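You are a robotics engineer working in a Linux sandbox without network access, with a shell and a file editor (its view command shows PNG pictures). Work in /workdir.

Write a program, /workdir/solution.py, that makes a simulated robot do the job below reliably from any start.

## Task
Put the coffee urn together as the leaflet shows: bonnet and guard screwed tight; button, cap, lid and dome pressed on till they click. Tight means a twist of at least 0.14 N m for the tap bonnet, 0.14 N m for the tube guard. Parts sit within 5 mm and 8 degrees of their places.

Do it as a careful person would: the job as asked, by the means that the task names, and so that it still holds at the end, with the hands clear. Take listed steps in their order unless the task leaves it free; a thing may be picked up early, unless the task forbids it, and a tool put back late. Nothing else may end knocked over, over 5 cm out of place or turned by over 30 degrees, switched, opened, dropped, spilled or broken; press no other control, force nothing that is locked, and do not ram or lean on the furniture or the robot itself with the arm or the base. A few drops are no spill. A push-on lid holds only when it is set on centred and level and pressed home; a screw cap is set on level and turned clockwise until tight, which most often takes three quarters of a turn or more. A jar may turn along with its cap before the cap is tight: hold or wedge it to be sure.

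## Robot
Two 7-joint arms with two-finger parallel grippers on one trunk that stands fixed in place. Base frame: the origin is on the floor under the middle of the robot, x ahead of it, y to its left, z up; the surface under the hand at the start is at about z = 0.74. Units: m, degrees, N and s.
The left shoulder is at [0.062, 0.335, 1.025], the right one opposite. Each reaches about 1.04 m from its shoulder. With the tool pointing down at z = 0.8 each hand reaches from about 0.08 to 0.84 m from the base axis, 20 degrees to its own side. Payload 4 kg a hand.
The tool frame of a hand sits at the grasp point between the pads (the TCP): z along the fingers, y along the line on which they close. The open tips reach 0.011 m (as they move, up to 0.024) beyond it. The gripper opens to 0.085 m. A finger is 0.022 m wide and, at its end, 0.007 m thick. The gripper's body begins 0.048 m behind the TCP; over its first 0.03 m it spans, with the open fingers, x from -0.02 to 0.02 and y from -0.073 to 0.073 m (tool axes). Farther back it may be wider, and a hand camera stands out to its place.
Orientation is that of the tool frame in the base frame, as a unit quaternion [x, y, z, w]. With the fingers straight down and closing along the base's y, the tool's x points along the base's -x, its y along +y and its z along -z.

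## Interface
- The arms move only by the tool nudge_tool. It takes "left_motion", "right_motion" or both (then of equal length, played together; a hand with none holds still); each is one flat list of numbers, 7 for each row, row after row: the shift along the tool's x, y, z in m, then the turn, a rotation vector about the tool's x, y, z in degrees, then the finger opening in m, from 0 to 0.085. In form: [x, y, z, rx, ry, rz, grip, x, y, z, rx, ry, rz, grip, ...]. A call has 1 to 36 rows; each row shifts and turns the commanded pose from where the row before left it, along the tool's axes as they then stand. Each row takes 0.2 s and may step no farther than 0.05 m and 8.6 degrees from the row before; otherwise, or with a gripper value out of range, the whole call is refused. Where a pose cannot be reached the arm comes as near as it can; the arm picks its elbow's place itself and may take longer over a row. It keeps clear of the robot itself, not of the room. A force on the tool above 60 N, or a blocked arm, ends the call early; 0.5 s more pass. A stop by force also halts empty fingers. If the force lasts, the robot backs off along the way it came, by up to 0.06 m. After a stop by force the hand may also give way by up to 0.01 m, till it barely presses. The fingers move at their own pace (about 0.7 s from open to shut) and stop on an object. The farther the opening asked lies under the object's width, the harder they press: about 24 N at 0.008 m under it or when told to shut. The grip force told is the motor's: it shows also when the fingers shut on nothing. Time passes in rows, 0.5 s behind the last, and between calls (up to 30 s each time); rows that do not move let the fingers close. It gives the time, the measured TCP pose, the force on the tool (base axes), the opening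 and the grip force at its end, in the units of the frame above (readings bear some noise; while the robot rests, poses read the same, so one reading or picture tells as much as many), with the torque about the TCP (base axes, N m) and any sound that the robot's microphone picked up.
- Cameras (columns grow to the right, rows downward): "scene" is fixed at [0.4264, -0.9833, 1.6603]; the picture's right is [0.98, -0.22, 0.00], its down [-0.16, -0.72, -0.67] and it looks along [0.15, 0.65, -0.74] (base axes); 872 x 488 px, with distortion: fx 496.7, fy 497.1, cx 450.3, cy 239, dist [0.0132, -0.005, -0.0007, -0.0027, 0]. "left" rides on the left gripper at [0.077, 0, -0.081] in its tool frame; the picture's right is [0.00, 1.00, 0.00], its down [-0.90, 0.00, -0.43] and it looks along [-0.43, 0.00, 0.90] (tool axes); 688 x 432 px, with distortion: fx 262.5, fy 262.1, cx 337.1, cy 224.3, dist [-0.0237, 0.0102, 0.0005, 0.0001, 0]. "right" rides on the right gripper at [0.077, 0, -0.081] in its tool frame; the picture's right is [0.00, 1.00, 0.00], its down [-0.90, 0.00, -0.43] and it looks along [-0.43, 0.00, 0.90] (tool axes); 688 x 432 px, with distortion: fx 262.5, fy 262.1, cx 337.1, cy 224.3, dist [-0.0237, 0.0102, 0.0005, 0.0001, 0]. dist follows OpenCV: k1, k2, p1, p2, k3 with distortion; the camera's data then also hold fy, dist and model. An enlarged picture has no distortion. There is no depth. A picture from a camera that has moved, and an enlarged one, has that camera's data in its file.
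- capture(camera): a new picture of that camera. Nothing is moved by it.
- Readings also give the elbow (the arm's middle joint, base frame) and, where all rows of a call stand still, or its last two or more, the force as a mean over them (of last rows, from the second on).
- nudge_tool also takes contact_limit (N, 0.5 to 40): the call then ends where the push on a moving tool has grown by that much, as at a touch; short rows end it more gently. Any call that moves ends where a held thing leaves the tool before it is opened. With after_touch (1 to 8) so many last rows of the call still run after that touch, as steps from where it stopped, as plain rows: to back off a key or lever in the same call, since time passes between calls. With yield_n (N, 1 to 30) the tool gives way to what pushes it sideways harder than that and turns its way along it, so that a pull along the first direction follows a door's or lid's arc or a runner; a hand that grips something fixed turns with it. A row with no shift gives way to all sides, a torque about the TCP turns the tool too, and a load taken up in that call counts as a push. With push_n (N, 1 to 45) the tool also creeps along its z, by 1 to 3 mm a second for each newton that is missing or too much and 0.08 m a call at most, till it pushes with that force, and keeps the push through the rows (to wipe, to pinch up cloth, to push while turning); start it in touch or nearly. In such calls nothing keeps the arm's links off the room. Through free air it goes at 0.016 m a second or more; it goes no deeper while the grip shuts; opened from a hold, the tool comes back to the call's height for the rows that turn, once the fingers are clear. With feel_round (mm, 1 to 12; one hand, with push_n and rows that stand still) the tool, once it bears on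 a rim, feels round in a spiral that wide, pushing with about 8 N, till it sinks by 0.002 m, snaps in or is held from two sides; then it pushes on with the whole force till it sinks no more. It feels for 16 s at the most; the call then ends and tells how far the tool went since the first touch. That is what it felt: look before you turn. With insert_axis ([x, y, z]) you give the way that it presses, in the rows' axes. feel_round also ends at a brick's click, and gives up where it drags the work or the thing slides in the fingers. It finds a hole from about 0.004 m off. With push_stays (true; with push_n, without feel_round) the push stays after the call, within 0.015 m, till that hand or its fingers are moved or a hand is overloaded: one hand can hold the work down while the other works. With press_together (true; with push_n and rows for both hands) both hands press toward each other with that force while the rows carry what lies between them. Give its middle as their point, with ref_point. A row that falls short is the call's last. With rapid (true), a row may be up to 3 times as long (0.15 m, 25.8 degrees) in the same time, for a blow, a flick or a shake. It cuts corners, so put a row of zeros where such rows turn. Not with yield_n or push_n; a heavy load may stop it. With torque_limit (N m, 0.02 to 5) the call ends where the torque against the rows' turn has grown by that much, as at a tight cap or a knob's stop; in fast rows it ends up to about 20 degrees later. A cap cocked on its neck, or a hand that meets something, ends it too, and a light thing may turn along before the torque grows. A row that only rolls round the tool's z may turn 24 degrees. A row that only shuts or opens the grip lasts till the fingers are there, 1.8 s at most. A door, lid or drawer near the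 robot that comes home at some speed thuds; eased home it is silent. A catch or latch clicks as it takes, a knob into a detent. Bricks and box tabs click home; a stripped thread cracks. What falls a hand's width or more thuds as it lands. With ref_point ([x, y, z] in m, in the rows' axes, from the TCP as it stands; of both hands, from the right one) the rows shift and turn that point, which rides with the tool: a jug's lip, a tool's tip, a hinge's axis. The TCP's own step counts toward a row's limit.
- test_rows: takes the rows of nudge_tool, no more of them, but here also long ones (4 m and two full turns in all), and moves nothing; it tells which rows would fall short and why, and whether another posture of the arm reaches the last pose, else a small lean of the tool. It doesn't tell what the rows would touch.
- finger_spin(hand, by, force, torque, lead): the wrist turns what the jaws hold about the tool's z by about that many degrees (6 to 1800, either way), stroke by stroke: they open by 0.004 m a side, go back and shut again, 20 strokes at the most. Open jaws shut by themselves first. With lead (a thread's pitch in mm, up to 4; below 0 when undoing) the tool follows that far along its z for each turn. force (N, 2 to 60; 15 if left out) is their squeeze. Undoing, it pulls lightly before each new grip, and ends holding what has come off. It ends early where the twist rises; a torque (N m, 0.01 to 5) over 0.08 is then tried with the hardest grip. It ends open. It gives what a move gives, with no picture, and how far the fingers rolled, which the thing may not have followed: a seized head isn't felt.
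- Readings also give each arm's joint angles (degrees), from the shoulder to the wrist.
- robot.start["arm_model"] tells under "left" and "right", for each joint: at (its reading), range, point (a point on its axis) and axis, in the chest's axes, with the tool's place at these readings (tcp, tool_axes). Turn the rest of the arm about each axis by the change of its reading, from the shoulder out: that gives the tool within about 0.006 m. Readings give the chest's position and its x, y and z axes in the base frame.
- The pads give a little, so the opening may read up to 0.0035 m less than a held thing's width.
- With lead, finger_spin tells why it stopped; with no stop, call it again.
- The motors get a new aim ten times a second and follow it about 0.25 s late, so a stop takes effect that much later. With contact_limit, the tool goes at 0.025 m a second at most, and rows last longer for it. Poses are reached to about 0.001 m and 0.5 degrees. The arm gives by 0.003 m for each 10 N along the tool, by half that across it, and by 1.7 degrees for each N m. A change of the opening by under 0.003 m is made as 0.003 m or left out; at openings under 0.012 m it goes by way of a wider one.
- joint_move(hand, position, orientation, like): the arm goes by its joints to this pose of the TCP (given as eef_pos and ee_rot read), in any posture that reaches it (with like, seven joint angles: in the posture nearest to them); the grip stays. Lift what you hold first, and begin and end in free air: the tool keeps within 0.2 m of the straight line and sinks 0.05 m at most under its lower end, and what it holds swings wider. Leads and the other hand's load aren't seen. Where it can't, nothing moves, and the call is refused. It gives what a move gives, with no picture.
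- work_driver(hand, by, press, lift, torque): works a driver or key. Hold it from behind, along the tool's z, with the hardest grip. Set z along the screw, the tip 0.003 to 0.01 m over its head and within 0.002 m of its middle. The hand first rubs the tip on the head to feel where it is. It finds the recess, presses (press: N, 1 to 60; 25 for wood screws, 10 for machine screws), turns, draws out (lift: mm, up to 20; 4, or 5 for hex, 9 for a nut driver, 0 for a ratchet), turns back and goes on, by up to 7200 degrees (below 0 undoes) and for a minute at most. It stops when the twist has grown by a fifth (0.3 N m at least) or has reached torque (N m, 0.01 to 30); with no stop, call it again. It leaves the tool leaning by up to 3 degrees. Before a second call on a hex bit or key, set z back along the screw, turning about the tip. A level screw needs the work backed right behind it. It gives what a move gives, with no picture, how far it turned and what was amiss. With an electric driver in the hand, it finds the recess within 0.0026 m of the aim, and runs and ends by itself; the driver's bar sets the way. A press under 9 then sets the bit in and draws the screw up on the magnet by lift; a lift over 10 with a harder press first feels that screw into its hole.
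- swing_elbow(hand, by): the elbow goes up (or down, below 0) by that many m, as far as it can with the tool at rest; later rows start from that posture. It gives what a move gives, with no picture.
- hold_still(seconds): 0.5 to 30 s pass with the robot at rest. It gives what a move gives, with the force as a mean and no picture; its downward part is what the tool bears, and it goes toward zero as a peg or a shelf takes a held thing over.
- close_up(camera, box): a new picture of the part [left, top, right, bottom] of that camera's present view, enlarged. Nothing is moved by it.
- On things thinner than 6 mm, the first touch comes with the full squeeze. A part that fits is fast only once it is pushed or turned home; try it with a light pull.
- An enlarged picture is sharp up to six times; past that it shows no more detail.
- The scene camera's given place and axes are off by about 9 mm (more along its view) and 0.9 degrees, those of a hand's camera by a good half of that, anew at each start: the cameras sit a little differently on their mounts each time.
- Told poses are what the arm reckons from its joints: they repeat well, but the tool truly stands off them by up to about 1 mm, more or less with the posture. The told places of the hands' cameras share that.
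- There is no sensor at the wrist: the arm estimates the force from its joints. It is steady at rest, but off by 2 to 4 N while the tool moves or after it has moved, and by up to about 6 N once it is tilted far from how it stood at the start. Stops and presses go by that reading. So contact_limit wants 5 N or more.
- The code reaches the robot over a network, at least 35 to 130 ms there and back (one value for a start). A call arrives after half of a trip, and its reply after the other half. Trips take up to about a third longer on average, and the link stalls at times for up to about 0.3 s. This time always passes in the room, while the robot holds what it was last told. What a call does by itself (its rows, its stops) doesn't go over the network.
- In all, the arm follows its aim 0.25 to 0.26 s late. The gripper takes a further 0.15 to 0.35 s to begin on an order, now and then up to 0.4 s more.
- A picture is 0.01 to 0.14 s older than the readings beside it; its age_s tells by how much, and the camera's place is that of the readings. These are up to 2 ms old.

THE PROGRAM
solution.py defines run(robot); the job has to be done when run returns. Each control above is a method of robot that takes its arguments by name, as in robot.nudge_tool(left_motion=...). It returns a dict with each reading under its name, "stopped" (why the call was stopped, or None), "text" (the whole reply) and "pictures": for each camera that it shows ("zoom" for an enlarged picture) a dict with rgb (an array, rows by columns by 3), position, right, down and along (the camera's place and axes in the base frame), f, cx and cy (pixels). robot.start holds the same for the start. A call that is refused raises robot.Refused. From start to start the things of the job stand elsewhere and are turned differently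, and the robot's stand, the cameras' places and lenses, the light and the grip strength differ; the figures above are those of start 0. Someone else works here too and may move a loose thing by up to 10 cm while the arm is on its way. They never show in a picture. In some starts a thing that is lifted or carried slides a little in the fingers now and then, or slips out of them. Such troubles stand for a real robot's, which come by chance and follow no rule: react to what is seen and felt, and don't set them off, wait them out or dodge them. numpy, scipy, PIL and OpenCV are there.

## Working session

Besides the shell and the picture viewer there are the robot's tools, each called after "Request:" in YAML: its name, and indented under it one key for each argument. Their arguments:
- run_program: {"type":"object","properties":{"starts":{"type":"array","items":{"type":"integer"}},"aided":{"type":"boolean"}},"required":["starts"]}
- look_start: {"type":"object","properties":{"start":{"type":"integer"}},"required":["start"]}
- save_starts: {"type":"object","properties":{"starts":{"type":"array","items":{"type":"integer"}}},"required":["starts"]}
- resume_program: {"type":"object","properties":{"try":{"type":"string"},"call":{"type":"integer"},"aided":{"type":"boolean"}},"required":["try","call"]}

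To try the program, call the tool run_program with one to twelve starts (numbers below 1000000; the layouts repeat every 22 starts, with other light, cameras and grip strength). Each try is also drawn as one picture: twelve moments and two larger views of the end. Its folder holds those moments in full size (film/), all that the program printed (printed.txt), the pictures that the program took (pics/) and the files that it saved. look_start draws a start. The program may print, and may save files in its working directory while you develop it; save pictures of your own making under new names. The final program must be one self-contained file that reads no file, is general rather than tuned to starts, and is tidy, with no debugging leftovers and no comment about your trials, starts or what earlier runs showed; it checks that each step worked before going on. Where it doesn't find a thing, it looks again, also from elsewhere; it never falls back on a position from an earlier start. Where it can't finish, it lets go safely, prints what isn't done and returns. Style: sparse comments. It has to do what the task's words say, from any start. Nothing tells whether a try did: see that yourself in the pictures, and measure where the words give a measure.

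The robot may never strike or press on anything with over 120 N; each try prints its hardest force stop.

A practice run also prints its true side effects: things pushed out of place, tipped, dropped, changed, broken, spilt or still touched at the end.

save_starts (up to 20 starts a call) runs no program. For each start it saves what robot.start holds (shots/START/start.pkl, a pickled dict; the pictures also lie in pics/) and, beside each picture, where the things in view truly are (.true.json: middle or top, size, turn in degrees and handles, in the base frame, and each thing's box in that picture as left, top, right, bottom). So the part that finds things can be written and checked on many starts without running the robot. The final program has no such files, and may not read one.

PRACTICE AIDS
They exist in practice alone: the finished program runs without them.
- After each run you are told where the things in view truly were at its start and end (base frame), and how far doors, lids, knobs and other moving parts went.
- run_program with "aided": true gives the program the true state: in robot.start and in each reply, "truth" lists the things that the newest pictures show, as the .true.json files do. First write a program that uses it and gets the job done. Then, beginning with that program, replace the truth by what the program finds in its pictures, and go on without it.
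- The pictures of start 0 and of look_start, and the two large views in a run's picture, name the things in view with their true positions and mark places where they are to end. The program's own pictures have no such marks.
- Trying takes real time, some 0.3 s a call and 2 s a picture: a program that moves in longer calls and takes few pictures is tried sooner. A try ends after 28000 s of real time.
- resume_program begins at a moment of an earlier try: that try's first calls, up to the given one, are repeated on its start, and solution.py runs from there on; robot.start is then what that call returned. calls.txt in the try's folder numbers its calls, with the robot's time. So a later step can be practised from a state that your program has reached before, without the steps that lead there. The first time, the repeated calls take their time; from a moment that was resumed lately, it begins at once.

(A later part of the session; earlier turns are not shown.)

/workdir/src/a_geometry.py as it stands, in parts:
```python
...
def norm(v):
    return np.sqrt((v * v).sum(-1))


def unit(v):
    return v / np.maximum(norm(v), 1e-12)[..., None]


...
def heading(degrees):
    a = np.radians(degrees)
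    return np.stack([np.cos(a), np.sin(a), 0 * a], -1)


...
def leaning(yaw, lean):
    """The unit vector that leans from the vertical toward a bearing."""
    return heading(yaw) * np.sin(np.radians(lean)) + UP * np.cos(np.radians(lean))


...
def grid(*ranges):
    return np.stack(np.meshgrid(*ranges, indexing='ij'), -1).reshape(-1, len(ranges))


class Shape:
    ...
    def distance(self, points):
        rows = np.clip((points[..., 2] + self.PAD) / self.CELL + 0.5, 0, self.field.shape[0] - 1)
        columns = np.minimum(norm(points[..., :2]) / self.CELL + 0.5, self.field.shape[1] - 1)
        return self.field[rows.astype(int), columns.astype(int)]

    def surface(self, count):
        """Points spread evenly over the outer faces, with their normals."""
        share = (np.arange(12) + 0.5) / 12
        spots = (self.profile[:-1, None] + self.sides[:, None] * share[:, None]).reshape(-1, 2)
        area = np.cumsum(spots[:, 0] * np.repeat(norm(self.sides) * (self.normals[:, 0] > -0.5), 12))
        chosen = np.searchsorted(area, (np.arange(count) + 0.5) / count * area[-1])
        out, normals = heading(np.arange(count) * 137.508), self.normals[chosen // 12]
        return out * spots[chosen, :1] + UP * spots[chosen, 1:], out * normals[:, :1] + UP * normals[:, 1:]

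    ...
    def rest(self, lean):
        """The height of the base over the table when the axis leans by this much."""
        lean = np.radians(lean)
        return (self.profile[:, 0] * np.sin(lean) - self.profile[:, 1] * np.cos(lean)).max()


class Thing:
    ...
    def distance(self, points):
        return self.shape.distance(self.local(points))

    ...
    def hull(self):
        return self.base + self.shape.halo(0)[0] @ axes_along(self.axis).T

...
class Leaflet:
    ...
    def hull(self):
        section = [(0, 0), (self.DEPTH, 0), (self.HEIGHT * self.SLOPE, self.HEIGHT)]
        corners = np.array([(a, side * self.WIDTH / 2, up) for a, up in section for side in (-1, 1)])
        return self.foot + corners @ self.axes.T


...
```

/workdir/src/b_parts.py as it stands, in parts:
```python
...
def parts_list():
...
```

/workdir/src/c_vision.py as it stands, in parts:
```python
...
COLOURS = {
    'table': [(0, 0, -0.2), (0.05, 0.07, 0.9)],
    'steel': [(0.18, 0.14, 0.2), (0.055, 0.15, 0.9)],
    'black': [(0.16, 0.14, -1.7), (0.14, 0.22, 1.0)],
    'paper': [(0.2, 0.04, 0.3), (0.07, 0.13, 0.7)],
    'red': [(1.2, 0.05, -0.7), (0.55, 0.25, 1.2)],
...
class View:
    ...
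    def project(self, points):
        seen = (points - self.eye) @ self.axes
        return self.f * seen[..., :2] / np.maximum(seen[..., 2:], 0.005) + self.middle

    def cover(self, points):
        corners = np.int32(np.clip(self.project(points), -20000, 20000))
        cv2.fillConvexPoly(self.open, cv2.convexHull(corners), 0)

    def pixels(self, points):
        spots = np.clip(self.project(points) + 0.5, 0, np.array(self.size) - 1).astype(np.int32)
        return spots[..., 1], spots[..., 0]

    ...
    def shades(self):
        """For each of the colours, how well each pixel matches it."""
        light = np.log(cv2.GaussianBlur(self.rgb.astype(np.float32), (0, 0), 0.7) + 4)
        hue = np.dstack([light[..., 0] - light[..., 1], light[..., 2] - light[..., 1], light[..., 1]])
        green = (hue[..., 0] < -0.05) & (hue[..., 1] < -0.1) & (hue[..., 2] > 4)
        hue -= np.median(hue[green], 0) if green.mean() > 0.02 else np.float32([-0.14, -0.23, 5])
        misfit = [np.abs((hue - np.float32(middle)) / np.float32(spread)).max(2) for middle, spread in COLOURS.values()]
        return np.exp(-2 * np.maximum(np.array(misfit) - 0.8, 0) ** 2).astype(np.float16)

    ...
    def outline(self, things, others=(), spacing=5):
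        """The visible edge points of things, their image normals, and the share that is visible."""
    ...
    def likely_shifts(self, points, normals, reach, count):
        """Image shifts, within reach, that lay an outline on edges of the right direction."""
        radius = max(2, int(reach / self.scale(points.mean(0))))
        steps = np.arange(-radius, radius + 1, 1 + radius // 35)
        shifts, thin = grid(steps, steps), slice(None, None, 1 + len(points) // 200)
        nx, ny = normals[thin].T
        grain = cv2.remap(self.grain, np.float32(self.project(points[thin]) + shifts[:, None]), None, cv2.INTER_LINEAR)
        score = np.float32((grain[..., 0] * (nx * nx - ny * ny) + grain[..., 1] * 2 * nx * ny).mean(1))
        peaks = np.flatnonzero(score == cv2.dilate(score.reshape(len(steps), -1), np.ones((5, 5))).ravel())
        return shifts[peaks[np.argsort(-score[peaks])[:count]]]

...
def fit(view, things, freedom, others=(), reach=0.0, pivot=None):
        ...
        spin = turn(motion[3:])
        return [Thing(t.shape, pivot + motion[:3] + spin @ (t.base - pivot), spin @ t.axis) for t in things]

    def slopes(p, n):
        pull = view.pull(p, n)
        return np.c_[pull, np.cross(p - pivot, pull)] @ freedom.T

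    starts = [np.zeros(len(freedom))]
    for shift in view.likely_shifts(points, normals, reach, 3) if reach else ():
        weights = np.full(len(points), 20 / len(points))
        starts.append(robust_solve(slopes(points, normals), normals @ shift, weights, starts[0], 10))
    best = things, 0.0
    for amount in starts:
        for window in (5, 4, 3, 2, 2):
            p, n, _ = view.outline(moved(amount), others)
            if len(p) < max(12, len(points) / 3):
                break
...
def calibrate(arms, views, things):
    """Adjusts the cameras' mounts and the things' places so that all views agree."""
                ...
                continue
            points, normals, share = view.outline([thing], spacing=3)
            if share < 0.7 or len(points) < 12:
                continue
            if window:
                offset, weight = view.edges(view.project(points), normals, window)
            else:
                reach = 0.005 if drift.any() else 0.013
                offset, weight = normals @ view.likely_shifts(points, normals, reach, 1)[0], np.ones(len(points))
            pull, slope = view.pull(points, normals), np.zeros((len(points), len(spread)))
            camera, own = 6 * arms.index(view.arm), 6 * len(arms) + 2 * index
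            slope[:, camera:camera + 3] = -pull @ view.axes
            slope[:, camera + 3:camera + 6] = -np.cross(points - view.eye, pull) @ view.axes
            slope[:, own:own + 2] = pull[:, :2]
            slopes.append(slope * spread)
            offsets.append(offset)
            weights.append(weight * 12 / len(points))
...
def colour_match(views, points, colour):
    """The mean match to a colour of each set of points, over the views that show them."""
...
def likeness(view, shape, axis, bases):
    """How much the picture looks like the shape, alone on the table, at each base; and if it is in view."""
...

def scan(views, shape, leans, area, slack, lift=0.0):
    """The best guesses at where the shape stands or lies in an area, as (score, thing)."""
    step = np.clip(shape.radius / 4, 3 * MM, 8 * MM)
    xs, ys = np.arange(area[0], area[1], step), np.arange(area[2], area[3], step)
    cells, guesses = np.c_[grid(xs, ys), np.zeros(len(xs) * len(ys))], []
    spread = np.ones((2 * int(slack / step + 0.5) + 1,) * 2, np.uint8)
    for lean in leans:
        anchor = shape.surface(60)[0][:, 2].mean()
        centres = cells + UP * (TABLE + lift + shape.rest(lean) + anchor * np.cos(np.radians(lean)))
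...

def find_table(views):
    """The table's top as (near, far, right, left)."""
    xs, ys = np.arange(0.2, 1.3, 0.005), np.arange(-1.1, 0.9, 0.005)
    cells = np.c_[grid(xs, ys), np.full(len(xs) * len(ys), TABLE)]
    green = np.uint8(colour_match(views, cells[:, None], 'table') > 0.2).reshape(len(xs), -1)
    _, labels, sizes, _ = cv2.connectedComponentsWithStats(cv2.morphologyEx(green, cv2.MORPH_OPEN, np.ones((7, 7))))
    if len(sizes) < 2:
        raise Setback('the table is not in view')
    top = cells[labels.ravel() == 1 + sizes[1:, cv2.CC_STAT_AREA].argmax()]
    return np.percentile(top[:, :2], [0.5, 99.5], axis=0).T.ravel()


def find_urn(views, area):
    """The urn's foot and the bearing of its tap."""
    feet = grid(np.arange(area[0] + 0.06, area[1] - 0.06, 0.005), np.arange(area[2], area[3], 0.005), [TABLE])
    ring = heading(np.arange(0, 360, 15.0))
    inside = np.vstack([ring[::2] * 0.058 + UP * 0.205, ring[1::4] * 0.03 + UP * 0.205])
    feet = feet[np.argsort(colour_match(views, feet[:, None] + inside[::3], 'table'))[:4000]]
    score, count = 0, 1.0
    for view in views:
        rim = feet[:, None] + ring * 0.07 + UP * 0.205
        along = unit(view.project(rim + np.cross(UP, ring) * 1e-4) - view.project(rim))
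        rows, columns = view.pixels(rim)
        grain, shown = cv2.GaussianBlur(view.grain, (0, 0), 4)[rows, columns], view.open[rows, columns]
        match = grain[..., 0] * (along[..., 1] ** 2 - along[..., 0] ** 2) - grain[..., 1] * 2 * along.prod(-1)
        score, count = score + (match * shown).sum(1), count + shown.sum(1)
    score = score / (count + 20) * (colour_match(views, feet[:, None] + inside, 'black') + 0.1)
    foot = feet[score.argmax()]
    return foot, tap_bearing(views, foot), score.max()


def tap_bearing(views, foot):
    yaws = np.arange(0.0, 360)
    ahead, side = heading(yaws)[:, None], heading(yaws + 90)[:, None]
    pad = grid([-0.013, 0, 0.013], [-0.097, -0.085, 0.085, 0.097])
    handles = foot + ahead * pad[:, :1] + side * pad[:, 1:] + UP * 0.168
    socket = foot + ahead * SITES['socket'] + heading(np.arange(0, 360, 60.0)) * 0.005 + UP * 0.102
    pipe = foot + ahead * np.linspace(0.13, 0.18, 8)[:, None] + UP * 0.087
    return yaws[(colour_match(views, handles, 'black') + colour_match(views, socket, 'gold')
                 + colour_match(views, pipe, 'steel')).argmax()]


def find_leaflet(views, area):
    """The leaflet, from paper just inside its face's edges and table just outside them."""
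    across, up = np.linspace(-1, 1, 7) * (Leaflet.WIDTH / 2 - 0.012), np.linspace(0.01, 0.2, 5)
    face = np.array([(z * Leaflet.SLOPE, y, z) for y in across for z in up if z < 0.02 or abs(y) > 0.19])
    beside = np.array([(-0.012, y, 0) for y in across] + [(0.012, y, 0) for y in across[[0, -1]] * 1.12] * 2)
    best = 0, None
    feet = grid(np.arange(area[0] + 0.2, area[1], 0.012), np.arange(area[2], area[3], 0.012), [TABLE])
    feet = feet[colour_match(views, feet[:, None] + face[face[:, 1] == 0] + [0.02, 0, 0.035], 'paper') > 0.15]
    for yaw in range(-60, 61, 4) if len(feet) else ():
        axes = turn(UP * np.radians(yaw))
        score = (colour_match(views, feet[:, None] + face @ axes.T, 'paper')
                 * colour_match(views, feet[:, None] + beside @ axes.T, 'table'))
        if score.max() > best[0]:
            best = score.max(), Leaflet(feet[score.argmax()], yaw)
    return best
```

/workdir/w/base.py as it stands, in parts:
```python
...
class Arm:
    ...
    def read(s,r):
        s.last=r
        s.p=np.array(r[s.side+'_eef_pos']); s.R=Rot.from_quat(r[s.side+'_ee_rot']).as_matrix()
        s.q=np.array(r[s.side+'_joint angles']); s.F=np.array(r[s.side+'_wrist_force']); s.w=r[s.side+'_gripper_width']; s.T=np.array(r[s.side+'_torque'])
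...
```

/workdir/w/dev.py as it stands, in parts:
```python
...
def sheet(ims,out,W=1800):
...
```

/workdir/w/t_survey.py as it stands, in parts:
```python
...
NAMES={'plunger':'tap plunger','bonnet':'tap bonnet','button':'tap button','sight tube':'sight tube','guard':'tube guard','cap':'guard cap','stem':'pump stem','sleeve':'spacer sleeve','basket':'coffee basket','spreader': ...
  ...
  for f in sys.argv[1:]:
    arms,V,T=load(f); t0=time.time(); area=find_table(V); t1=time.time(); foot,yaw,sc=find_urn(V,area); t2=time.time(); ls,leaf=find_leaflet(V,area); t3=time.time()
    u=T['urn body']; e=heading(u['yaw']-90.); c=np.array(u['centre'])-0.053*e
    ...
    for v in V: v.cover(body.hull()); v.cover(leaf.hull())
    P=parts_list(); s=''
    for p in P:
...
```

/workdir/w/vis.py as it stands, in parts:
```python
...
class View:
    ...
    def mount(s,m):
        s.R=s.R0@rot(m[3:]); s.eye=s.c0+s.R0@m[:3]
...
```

```bash
cd /workdir; python3 - <<'E'
import re
f='src/c_vision.py'; s=open(f).read()
s=s.replace('''        """Image shifts, within reach, that lay an outline on edges of the right direction."""''','''        """Image shifts, within reach, that lay an outline on edges of the right direction; and how well."""''')
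s=s.replace("        return shifts[peaks[np.argsort(-score[peaks])[:count]]]","        return shifts[peaks[np.argsort(-score[peaks])[:count]]], score.max()")
s=s.replace("for shift in view.likely_shifts(points, normals, reach, 3) if reach else ():","for shift in view.likely_shifts(points, normals, reach, 3)[0] if reach else ():")
s=s.replace("offset, weight = normals @ view.likely_shifts(points, normals, reach, 1)[0], np.ones(len(points))","offset, weight = normals @ view.likely_shifts(points, normals, reach, 1)[0][0], np.ones(len(points))")
a=s.index('def scan('); b=s.index('def find_table')
s=s[:a]+'''def edge_match(views, thing, slack):
    """The mean match of a thing's outline to the edges near it, over the views that show it."""
    scores = []
    for view in views:
        if view.open[view.pixels(thing.centre)]:
            points, normals, share = view.outline([thing], spacing=3)
            if share > 0.6 and len(points) > 11:
                scores.append(max(0, view.likely_shifts(points, normals, slack, 1)[1]))
    return sum(scores) / (len(scores) + 0.5)


def scan(views, shape, leans, area, slack, known=(), lift=0.0):
    """The best guesses at where the shape stands or lies in an area, as (score, thing)."""
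    step = np.clip(shape.radius / 5, 3 * MM, 6 * MM)
    xs, ys = np.arange(area[0], area[1], step), np.arange(area[2], area[3], step)
    cells = grid(xs, ys, [TABLE + lift])
    anchor = shape.surface(60)[0][:, 2].mean()

    def widened(values, by):
        kernel = np.ones((2 * int(by / step + 0.5) + 1,) * 2, np.uint8)
        return cv2.dilate(np.float32(values).reshape(len(xs), -1), kernel).ravel()

    vacant = np.all([thing.distance(cells + UP * 3 * MM) > shape.radius / 2 for thing in known], 0)
    guesses = []
    for lean in leans:
        centres = cells + UP * (shape.rest(lean) + anchor * np.cos(np.radians(lean)))
        hint = widened(colour_match(views, centres[:, None], shape.colour), slack + shape.radius / 2) * vacant
        seeds = np.argsort(-hint)[:min(4000, (hint > 0.08).sum())]
        for yaw in range(0, 360, 15 if shape.height > 0.04 else 30) if 0 < lean < 180 else (0,):
            axis = leaning(yaw, lean)
            bases, total, count = centres - axis * anchor, 0, np.full(len(cells), 0.7)
            for view in views:
                some = seeds[view.open[view.pixels(centres[seeds])] > 0]
                if len(some):
                    score, shown = np.zeros(len(cells)), np.zeros(len(cells), bool)
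                    score[some], shown[some] = likeness(view, shape, axis, bases[some])
                    total = total + (0.7 * widened(score * shown, slack) + 0.3 * score) * shown
                    count += shown
            score = total / count
            for _ in range(4):
                best = score.argmax()
                guesses.append((score[best], Thing(shape, bases[best], axis)))
                score[norm(cells - cells[best]) < shape.radius + 0.015] = 0
    guesses = sorted(guesses, key=lambda guess: -guess[0])[:8 + 8 * len(leans)]
    guesses = [(score * edge_match(views, thing, slack + step), thing) for score, thing in guesses if score > 0.05]
    return sorted(guesses, key=lambda guess: -guess[0])


'''+s[b:]
a=s.index('def find_urn('); b=s.index('def tap_bearing')
s=s[:a]+'''def find_urn(views, area):
    """The urn's foot, from its black base, its dark inside and its rim; and how sure that is."""
    feet = grid(np.arange(area[0] + 0.06, area[1] - 0.06, 0.005), np.arange(area[2], area[3], 0.005), [TABLE])
    ring = heading(np.arange(0, 360, 15.0))
    dark = (colour_match(views, feet[:, None] + ring[::3] * 0.065 + UP * 0.02, 'black')
            * colour_match(views, feet[:, None] + ring[::3] * 0.055 + UP * 0.205, 'black'))
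    keep = np.argsort(-dark)[:3000]
    feet, score, count = feet[keep], 0, 20.0
    for view in views:
        rim = feet[:, None] + ring * 0.07 + UP * 0.205
        along = unit(view.project(rim + np.cross(UP, ring) * 1e-4) - view.project(rim))
        rows, columns = view.pixels(rim)
        grain, shown = cv2.GaussianBlur(view.grain, (0, 0), 4)[rows, columns], view.open[rows, columns]
        match = grain[..., 0] * (along[..., 1] ** 2 - along[..., 0] ** 2) - grain[..., 1] * 2 * along.prod(-1)
        score, count = score + (match * shown).sum(1), count + shown.sum(1)
    score = score / count * np.sqrt(dark[keep])
    return feet[score.argmax()], score.max()


'''+s[b:]
s=s.replace("feet = grid(np.arange(area[0] + 0.2, area[1], 0.012)","feet = grid(np.arange(area[0] + 0.2, area[1] - 0.12, 0.012)")
s=s.replace('''        misfit = [np.abs((hue - np.float32(middle)) / np.float32(spread)).max(2) for middle, spread in COLOURS.values()]
''','''        misfit = [np.maximum.reduce([np.abs(channel - m) / s for channel, m, s in zip(cv2.split(hue), *colour)])
                  for colour in COLOURS.values()]
''')
open(f,'w').write(s)
f='w/t_survey.py'; s=open(f).read()
s=s.replace("foot,yaw,sc=find_urn(V,area)","foot,sc=find_urn(V,area); yaw=tap_bearing(V,foot)")
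a=s.index("    P=parts_list()"); b=s.index("  sheet([")
s=s[:a]+'''    P=parts_list(); s=''; N={p.name:p for p in P}; known=[body,leaf]; U=[]; area=area+[.006,-.006,.006,-.006]
    for group,slack in((('lid','basket','spreader','button','dome','cap'),0.007),(('sleeve','bonnet','sight tube','stem','guard','plunger'),0.0015)):
      for n in group:
        p=N[n]; t0=time.time(); g=scan(V,p.shape,[91.6] if p.name=='guard' else [0],area,slack,known,0.005*(p.name=='sight tube')); tc=np.array(T[NAMES[p.name]]['centre'])
        good=[x for x in g if norm(x[1].centre-tc)<0.02]; bad=[x for x in g if norm(x[1].centre-tc)>=0.02]
        s+=' %s %.0f/%.0f e%.0f%s|'%(p.name[:5],100*good[0][0] if good else 0,100*bad[0][0] if bad else 0,norm(good[0][1].centre-tc)*1000 if good else -1,' t%.0f'%(time.time()-t0) if time.time()-t0>1 else '')
        p.base,p.axis=g[0][1].base,g[0][1].axis; known.append(p); U+=[p]*(n!='guard')
      calibrate(arms,V,U)
      for v in V:
        for p in U: v.cover(p.hull()) if p.shape.radius>0.03 and slack>1 else 0
    print(s)
    print('   cal',[np.r_[a.mount[:3]*1000,np.degrees(a.mount[3:])].round(1) for a in arms],np.array([norm(p.centre-T[NAMES[p.name]]['centre'])*1000 for p in U]).round(1))
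'''+s[b:]
open(f,'w').write(s)
E
python3 w/t_survey.py runs/011_*/survey.pkl
```

```text
runs/011_start0/survey.pkl [ 0.39  1.11 -0.89  0.5 ] urn err [-4.29 -4.46] 0.0 0.303 leaf 0.68 [ 0.806 -0.59   0.74 ] 4 t 1.6 1.2 0.8
 lid 35/19 e0| baske 28/24 e4| sprea 35/1 e4| butto 46/2 e3| dome 32/2 e6| cap 46/10 e5| sleev 22/9 e1| bonne 34/5 e2| sight 6/2 e4| stem 29/4 e2| guard 28/3 e1 t13| plung 18/0 e1|
   cal [array([-1.2,  2.7,  9.3, -0. ,  0.1,  0.2]), array([-2.3,  2.3, -6. ,  0.2, -0.2,  0.3])] [0.7 1.3 0.8 1.3 1.1 1.  1.1 1.  1.6 0.2 0.6]
runs/011_start1/survey.pkl [ 0.44   1.155 -0.745  0.65 ] urn err [ 1.395 -2.459] -1.0 0.274 leaf 0.56 [ 0.88  -0.445  0.74 ] 4 t 1.4 0.8 0.7
 lid 35/20 e6| baske 28/17 e6| sprea 36/2 e7| butto 44/3 e0| dome 34/4 e2| cap 33/12 e8| sleev 22/11 e1| bonne 44/2 e2| sight 9/2 e2| stem 27/3 e2| guard 24/2 e2 t8| plung 15/6 e2|
   cal [array([-2.3,  1.9,  8.3,  0.1,  0.3,  0.4]), array([-2.3,  1.1,  4.4,  0.3,  0.2, -0.3])] [1.5 0.2 1.6 1.3 1.7 1.4 1.  1.2 1.3 1.2 0.5]
runs/011_start13/survey.pkl [ 0.39   1.1   -0.835  0.54 ] urn err [-6.203  1.195] -2.0 0.283 leaf 0.57 [ 0.758 -0.559  0.74 ] 0 t 1.4 0.8 0.8
 lid 45/19 e4| baske 25/24 e11| sprea 41/2 e5| butto 34/3 e1| dome 25/1 e3| cap 33/10 e1| sleev 22/10 e2| bonne 48/6 e2| sight 9/3 e2| stem 19/3 e2| guard 24/3 e1 t11| plung 0/1 e-1|
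   cal [array([-1.3,  1.2, -2.4,  0. ,  0.6, -0.2]), array([ 4.2, -0.6, -3.1,  0.6,  0.1,  0.4])] [  0.3   1.2   1.4   0.5   0.8   0.6   0.7   0.9   0.6   0.8 914.5]
runs/011_start14/survey.pkl [ 0.34   1.05  -0.845  0.54 ] urn err [2.85  0.968] 1.0 0.346 leaf 0.56 [ 0.768 -0.497  0.74 ] 0 t 1.4 0.8 0.7
 lid 49/19 e3| baske 33/22 e10| sprea 43/1 e2| butto 39/3 e2| dome 29/1 e1| cap 43/17 e1| sleev 25/9 e1| bonne 39/9 e3| sight 6/2 e4| stem 25/4 e1| guard 29/4 e3 t9| plung 13/7 e1|
   cal [array([-3.7,  1. , -3. ,  0.1,  0.5, -0.1]), array([ 2.8,  0.1,  2.4,  0.2, -0.2,  0.1])] [1.5 2.6 1.8 0.9 2.1 0.8 0.1 1.6 0.6 0.4 1.3]
runs/011_start17/survey.pkl [ 0.39   1.1   -0.885  0.49 ] urn err [ 0.71 -2.54] 0.0 0.225 leaf 0.68 [ 0.806 -0.573  0.74 ] 8 t 1.5 1.0 0.7
 lid 45/21 e1| baske 29/23 e5| sprea 43/1 e2| butto 40/3 e3| dome 33/1 e4| cap 44/13 e2| sleev 25/11 e1| bonne 48/2 e1| sight 9/1 e2| stem 23/2 e2| guard 25/4 e2 t13| plung 15/0 e2|
   cal [array([-5. , -0.2, -0.9, -0.6,  0. ,  0.3]), array([  3.6,   4. , -11.2,   0.1,  -0.4,   0.2])] [0.6 0.5 0.7 1.  1.3 1.  0.4 0.7 0.6 1.1 1.1]
runs/011_start19/survey.pkl [ 0.44   1.135 -0.845  0.535] urn err [-0.29 -4.54] 1.0 0.182 leaf 0.73 [ 0.916 -0.485  0.74 ] -8 t 1.4 0.8 0.5
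 lid 41/18 e3| baske 33/21 e6| sprea 40/2 e6| butto 42/2 e2| dome 26/1 e4| cap 33/14 e1| sleev 25/12 e4| bonne 41/4 e1| sight 9/2 e2| stem 23/5 e2| guard 21/5 e2 t16| plung 17/2 e3 t1|
   cal [array([  3.2,  -5.6, -12. ,  -0. ,  -0.1,   0.2]), array([-4.1, -2.7, -3.7,  0.2,  0.1, -0.3])] [0.7 1.4 0.9 1.  1.7 0.6 0.8 1.7 1.  0.7 0.9]
runs/011_start5/survey.pkl [ 0.34   1.05  -0.74   0.645] urn err [-7.129 -1.303] 2.0 0.191 leaf 0.77 [ 0.816 -0.356  0.74 ] -4 t 1.5 0.9 0.7
 lid 31/18 e5| baske 25/25 e2| sprea 0/8 e-1| butto 25/4 e4| dome 25/1 e4| cap 21/9 e2 t1| sleev 24/9 e2| bonne 51/2 e1| sight 9/0 e4| stem 34/4 e1| guard 24/3 e3 t11| plung 12/5 e1 t1|
   cal [array([ 0.9, -0.8,  6.8,  0.2, -0.4, -0.3]), array([ 7.4, -1.2,  5.5,  0.4,  0.2, -0.2])] [  1.3 198.6 201.9   1.5   0.9   0.8   1.5   0.6   1.5   0.4   0.4]
runs/011_start9/survey.pkl [ 0.34   1.055 -0.745  0.64 ] urn err [ 0.008 -0.075] -1.0 0.256 leaf 0.76 [ 0.804 -0.361  0.74 ] -4 t 1.4 0.8 0.7
 lid 43/19 e3| baske 27/24 e13| sprea 43/2 e6| butto 45/3 e1| dome 29/5 e5| cap 43/16 e3| sleev 28/11 e1| bonne 46/3 e2| sight 7/1 e4| stem 27/5 e1| guard 27/6 e1 t11| plung 12/1 e3|
   cal [array([ 2.1,  5.8, -5.1, -0.1, -0.2, -0. ]), array([-3. ,  0.9,  5.4, -0.2,  0.4,  0.3])] [1.7 1.3 1.5 1.4 0.5 0.9 0.5 1.  2.  0.4 0.8]
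```

```bash
cd /workdir; sed -i "s/and slack>1 else/and slack>0.005 else/; s/('lid','basket','spreader',/('spreader','lid','basket',/" w/t_survey.py; sed -i 's/np.repeat(norm(self.sides) \* (self.normals\[:, 0\] > -0.5), 12))/np.repeat(norm(self.sides) * outer, 12))/; s/^        area = np.cumsum/        outer = (self.normals[:, 0] > -0.5) | (self.profile[1:, 0] > 0.03)\n        area = np.cumsum/' src/a_geometry.py; python3 w/t_survey.py runs/011_start{5,13}/survey.pkl
```

```text
runs/011_start5/survey.pkl [ 0.34   1.05  -0.74   0.645] urn err [-7.129 -1.303] 2.0 0.191 leaf 0.77 [ 0.816 -0.356  0.74 ] -4 t 1.7 1.0 0.6
 sprea 29/8 e4| lid 30/18 e5| baske 25/1 e2 t1| butto 25/4 e4| dome 25/1 e4| cap 21/9 e2 t1| sleev 25/8 e2| bonne 50/2 e1| sight 9/1 e2| stem 33/3 e3| guard 24/2 e3 t11| plung 12/5 e1|
   cal [array([ 1.3, -0.9,  6.6,  0.2, -0.4, -0.3]), array([ 7.5, -1.2,  5.6,  0.4,  0.2, -0.2])] [1.5 1.1 0.8 1.6 0.9 0.8 1.6 0.6 1.5 0.3 0.5]
runs/011_start13/survey.pkl [ 0.39   1.1   -0.835  0.54 ] urn err [-6.203  1.195] -2.0 0.283 leaf 0.57 [ 0.758 -0.559  0.74 ] 0 t 1.7 1.0 1.1
 sprea 41/8 e5| lid 45/19 e4| baske 28/1 e6| butto 34/3 e1| dome 25/1 e3| cap 33/10 e1| sleev 22/10 e2| bonne 48/5 e2| sight 9/3 e2| stem 19/3 e2| guard 24/1 e1 t11| plung 0/1 e-1|
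   cal [array([-1.2,  1.3, -2.5,  0. ,  0.6, -0.2]), array([ 4.6, -0.5, -3.2,  0.6, -0. ,  0.4])] [  1.3   0.3   1.2   0.5   0.7   0.6   0.7   0.9   0.6   0.9 915.4]
```

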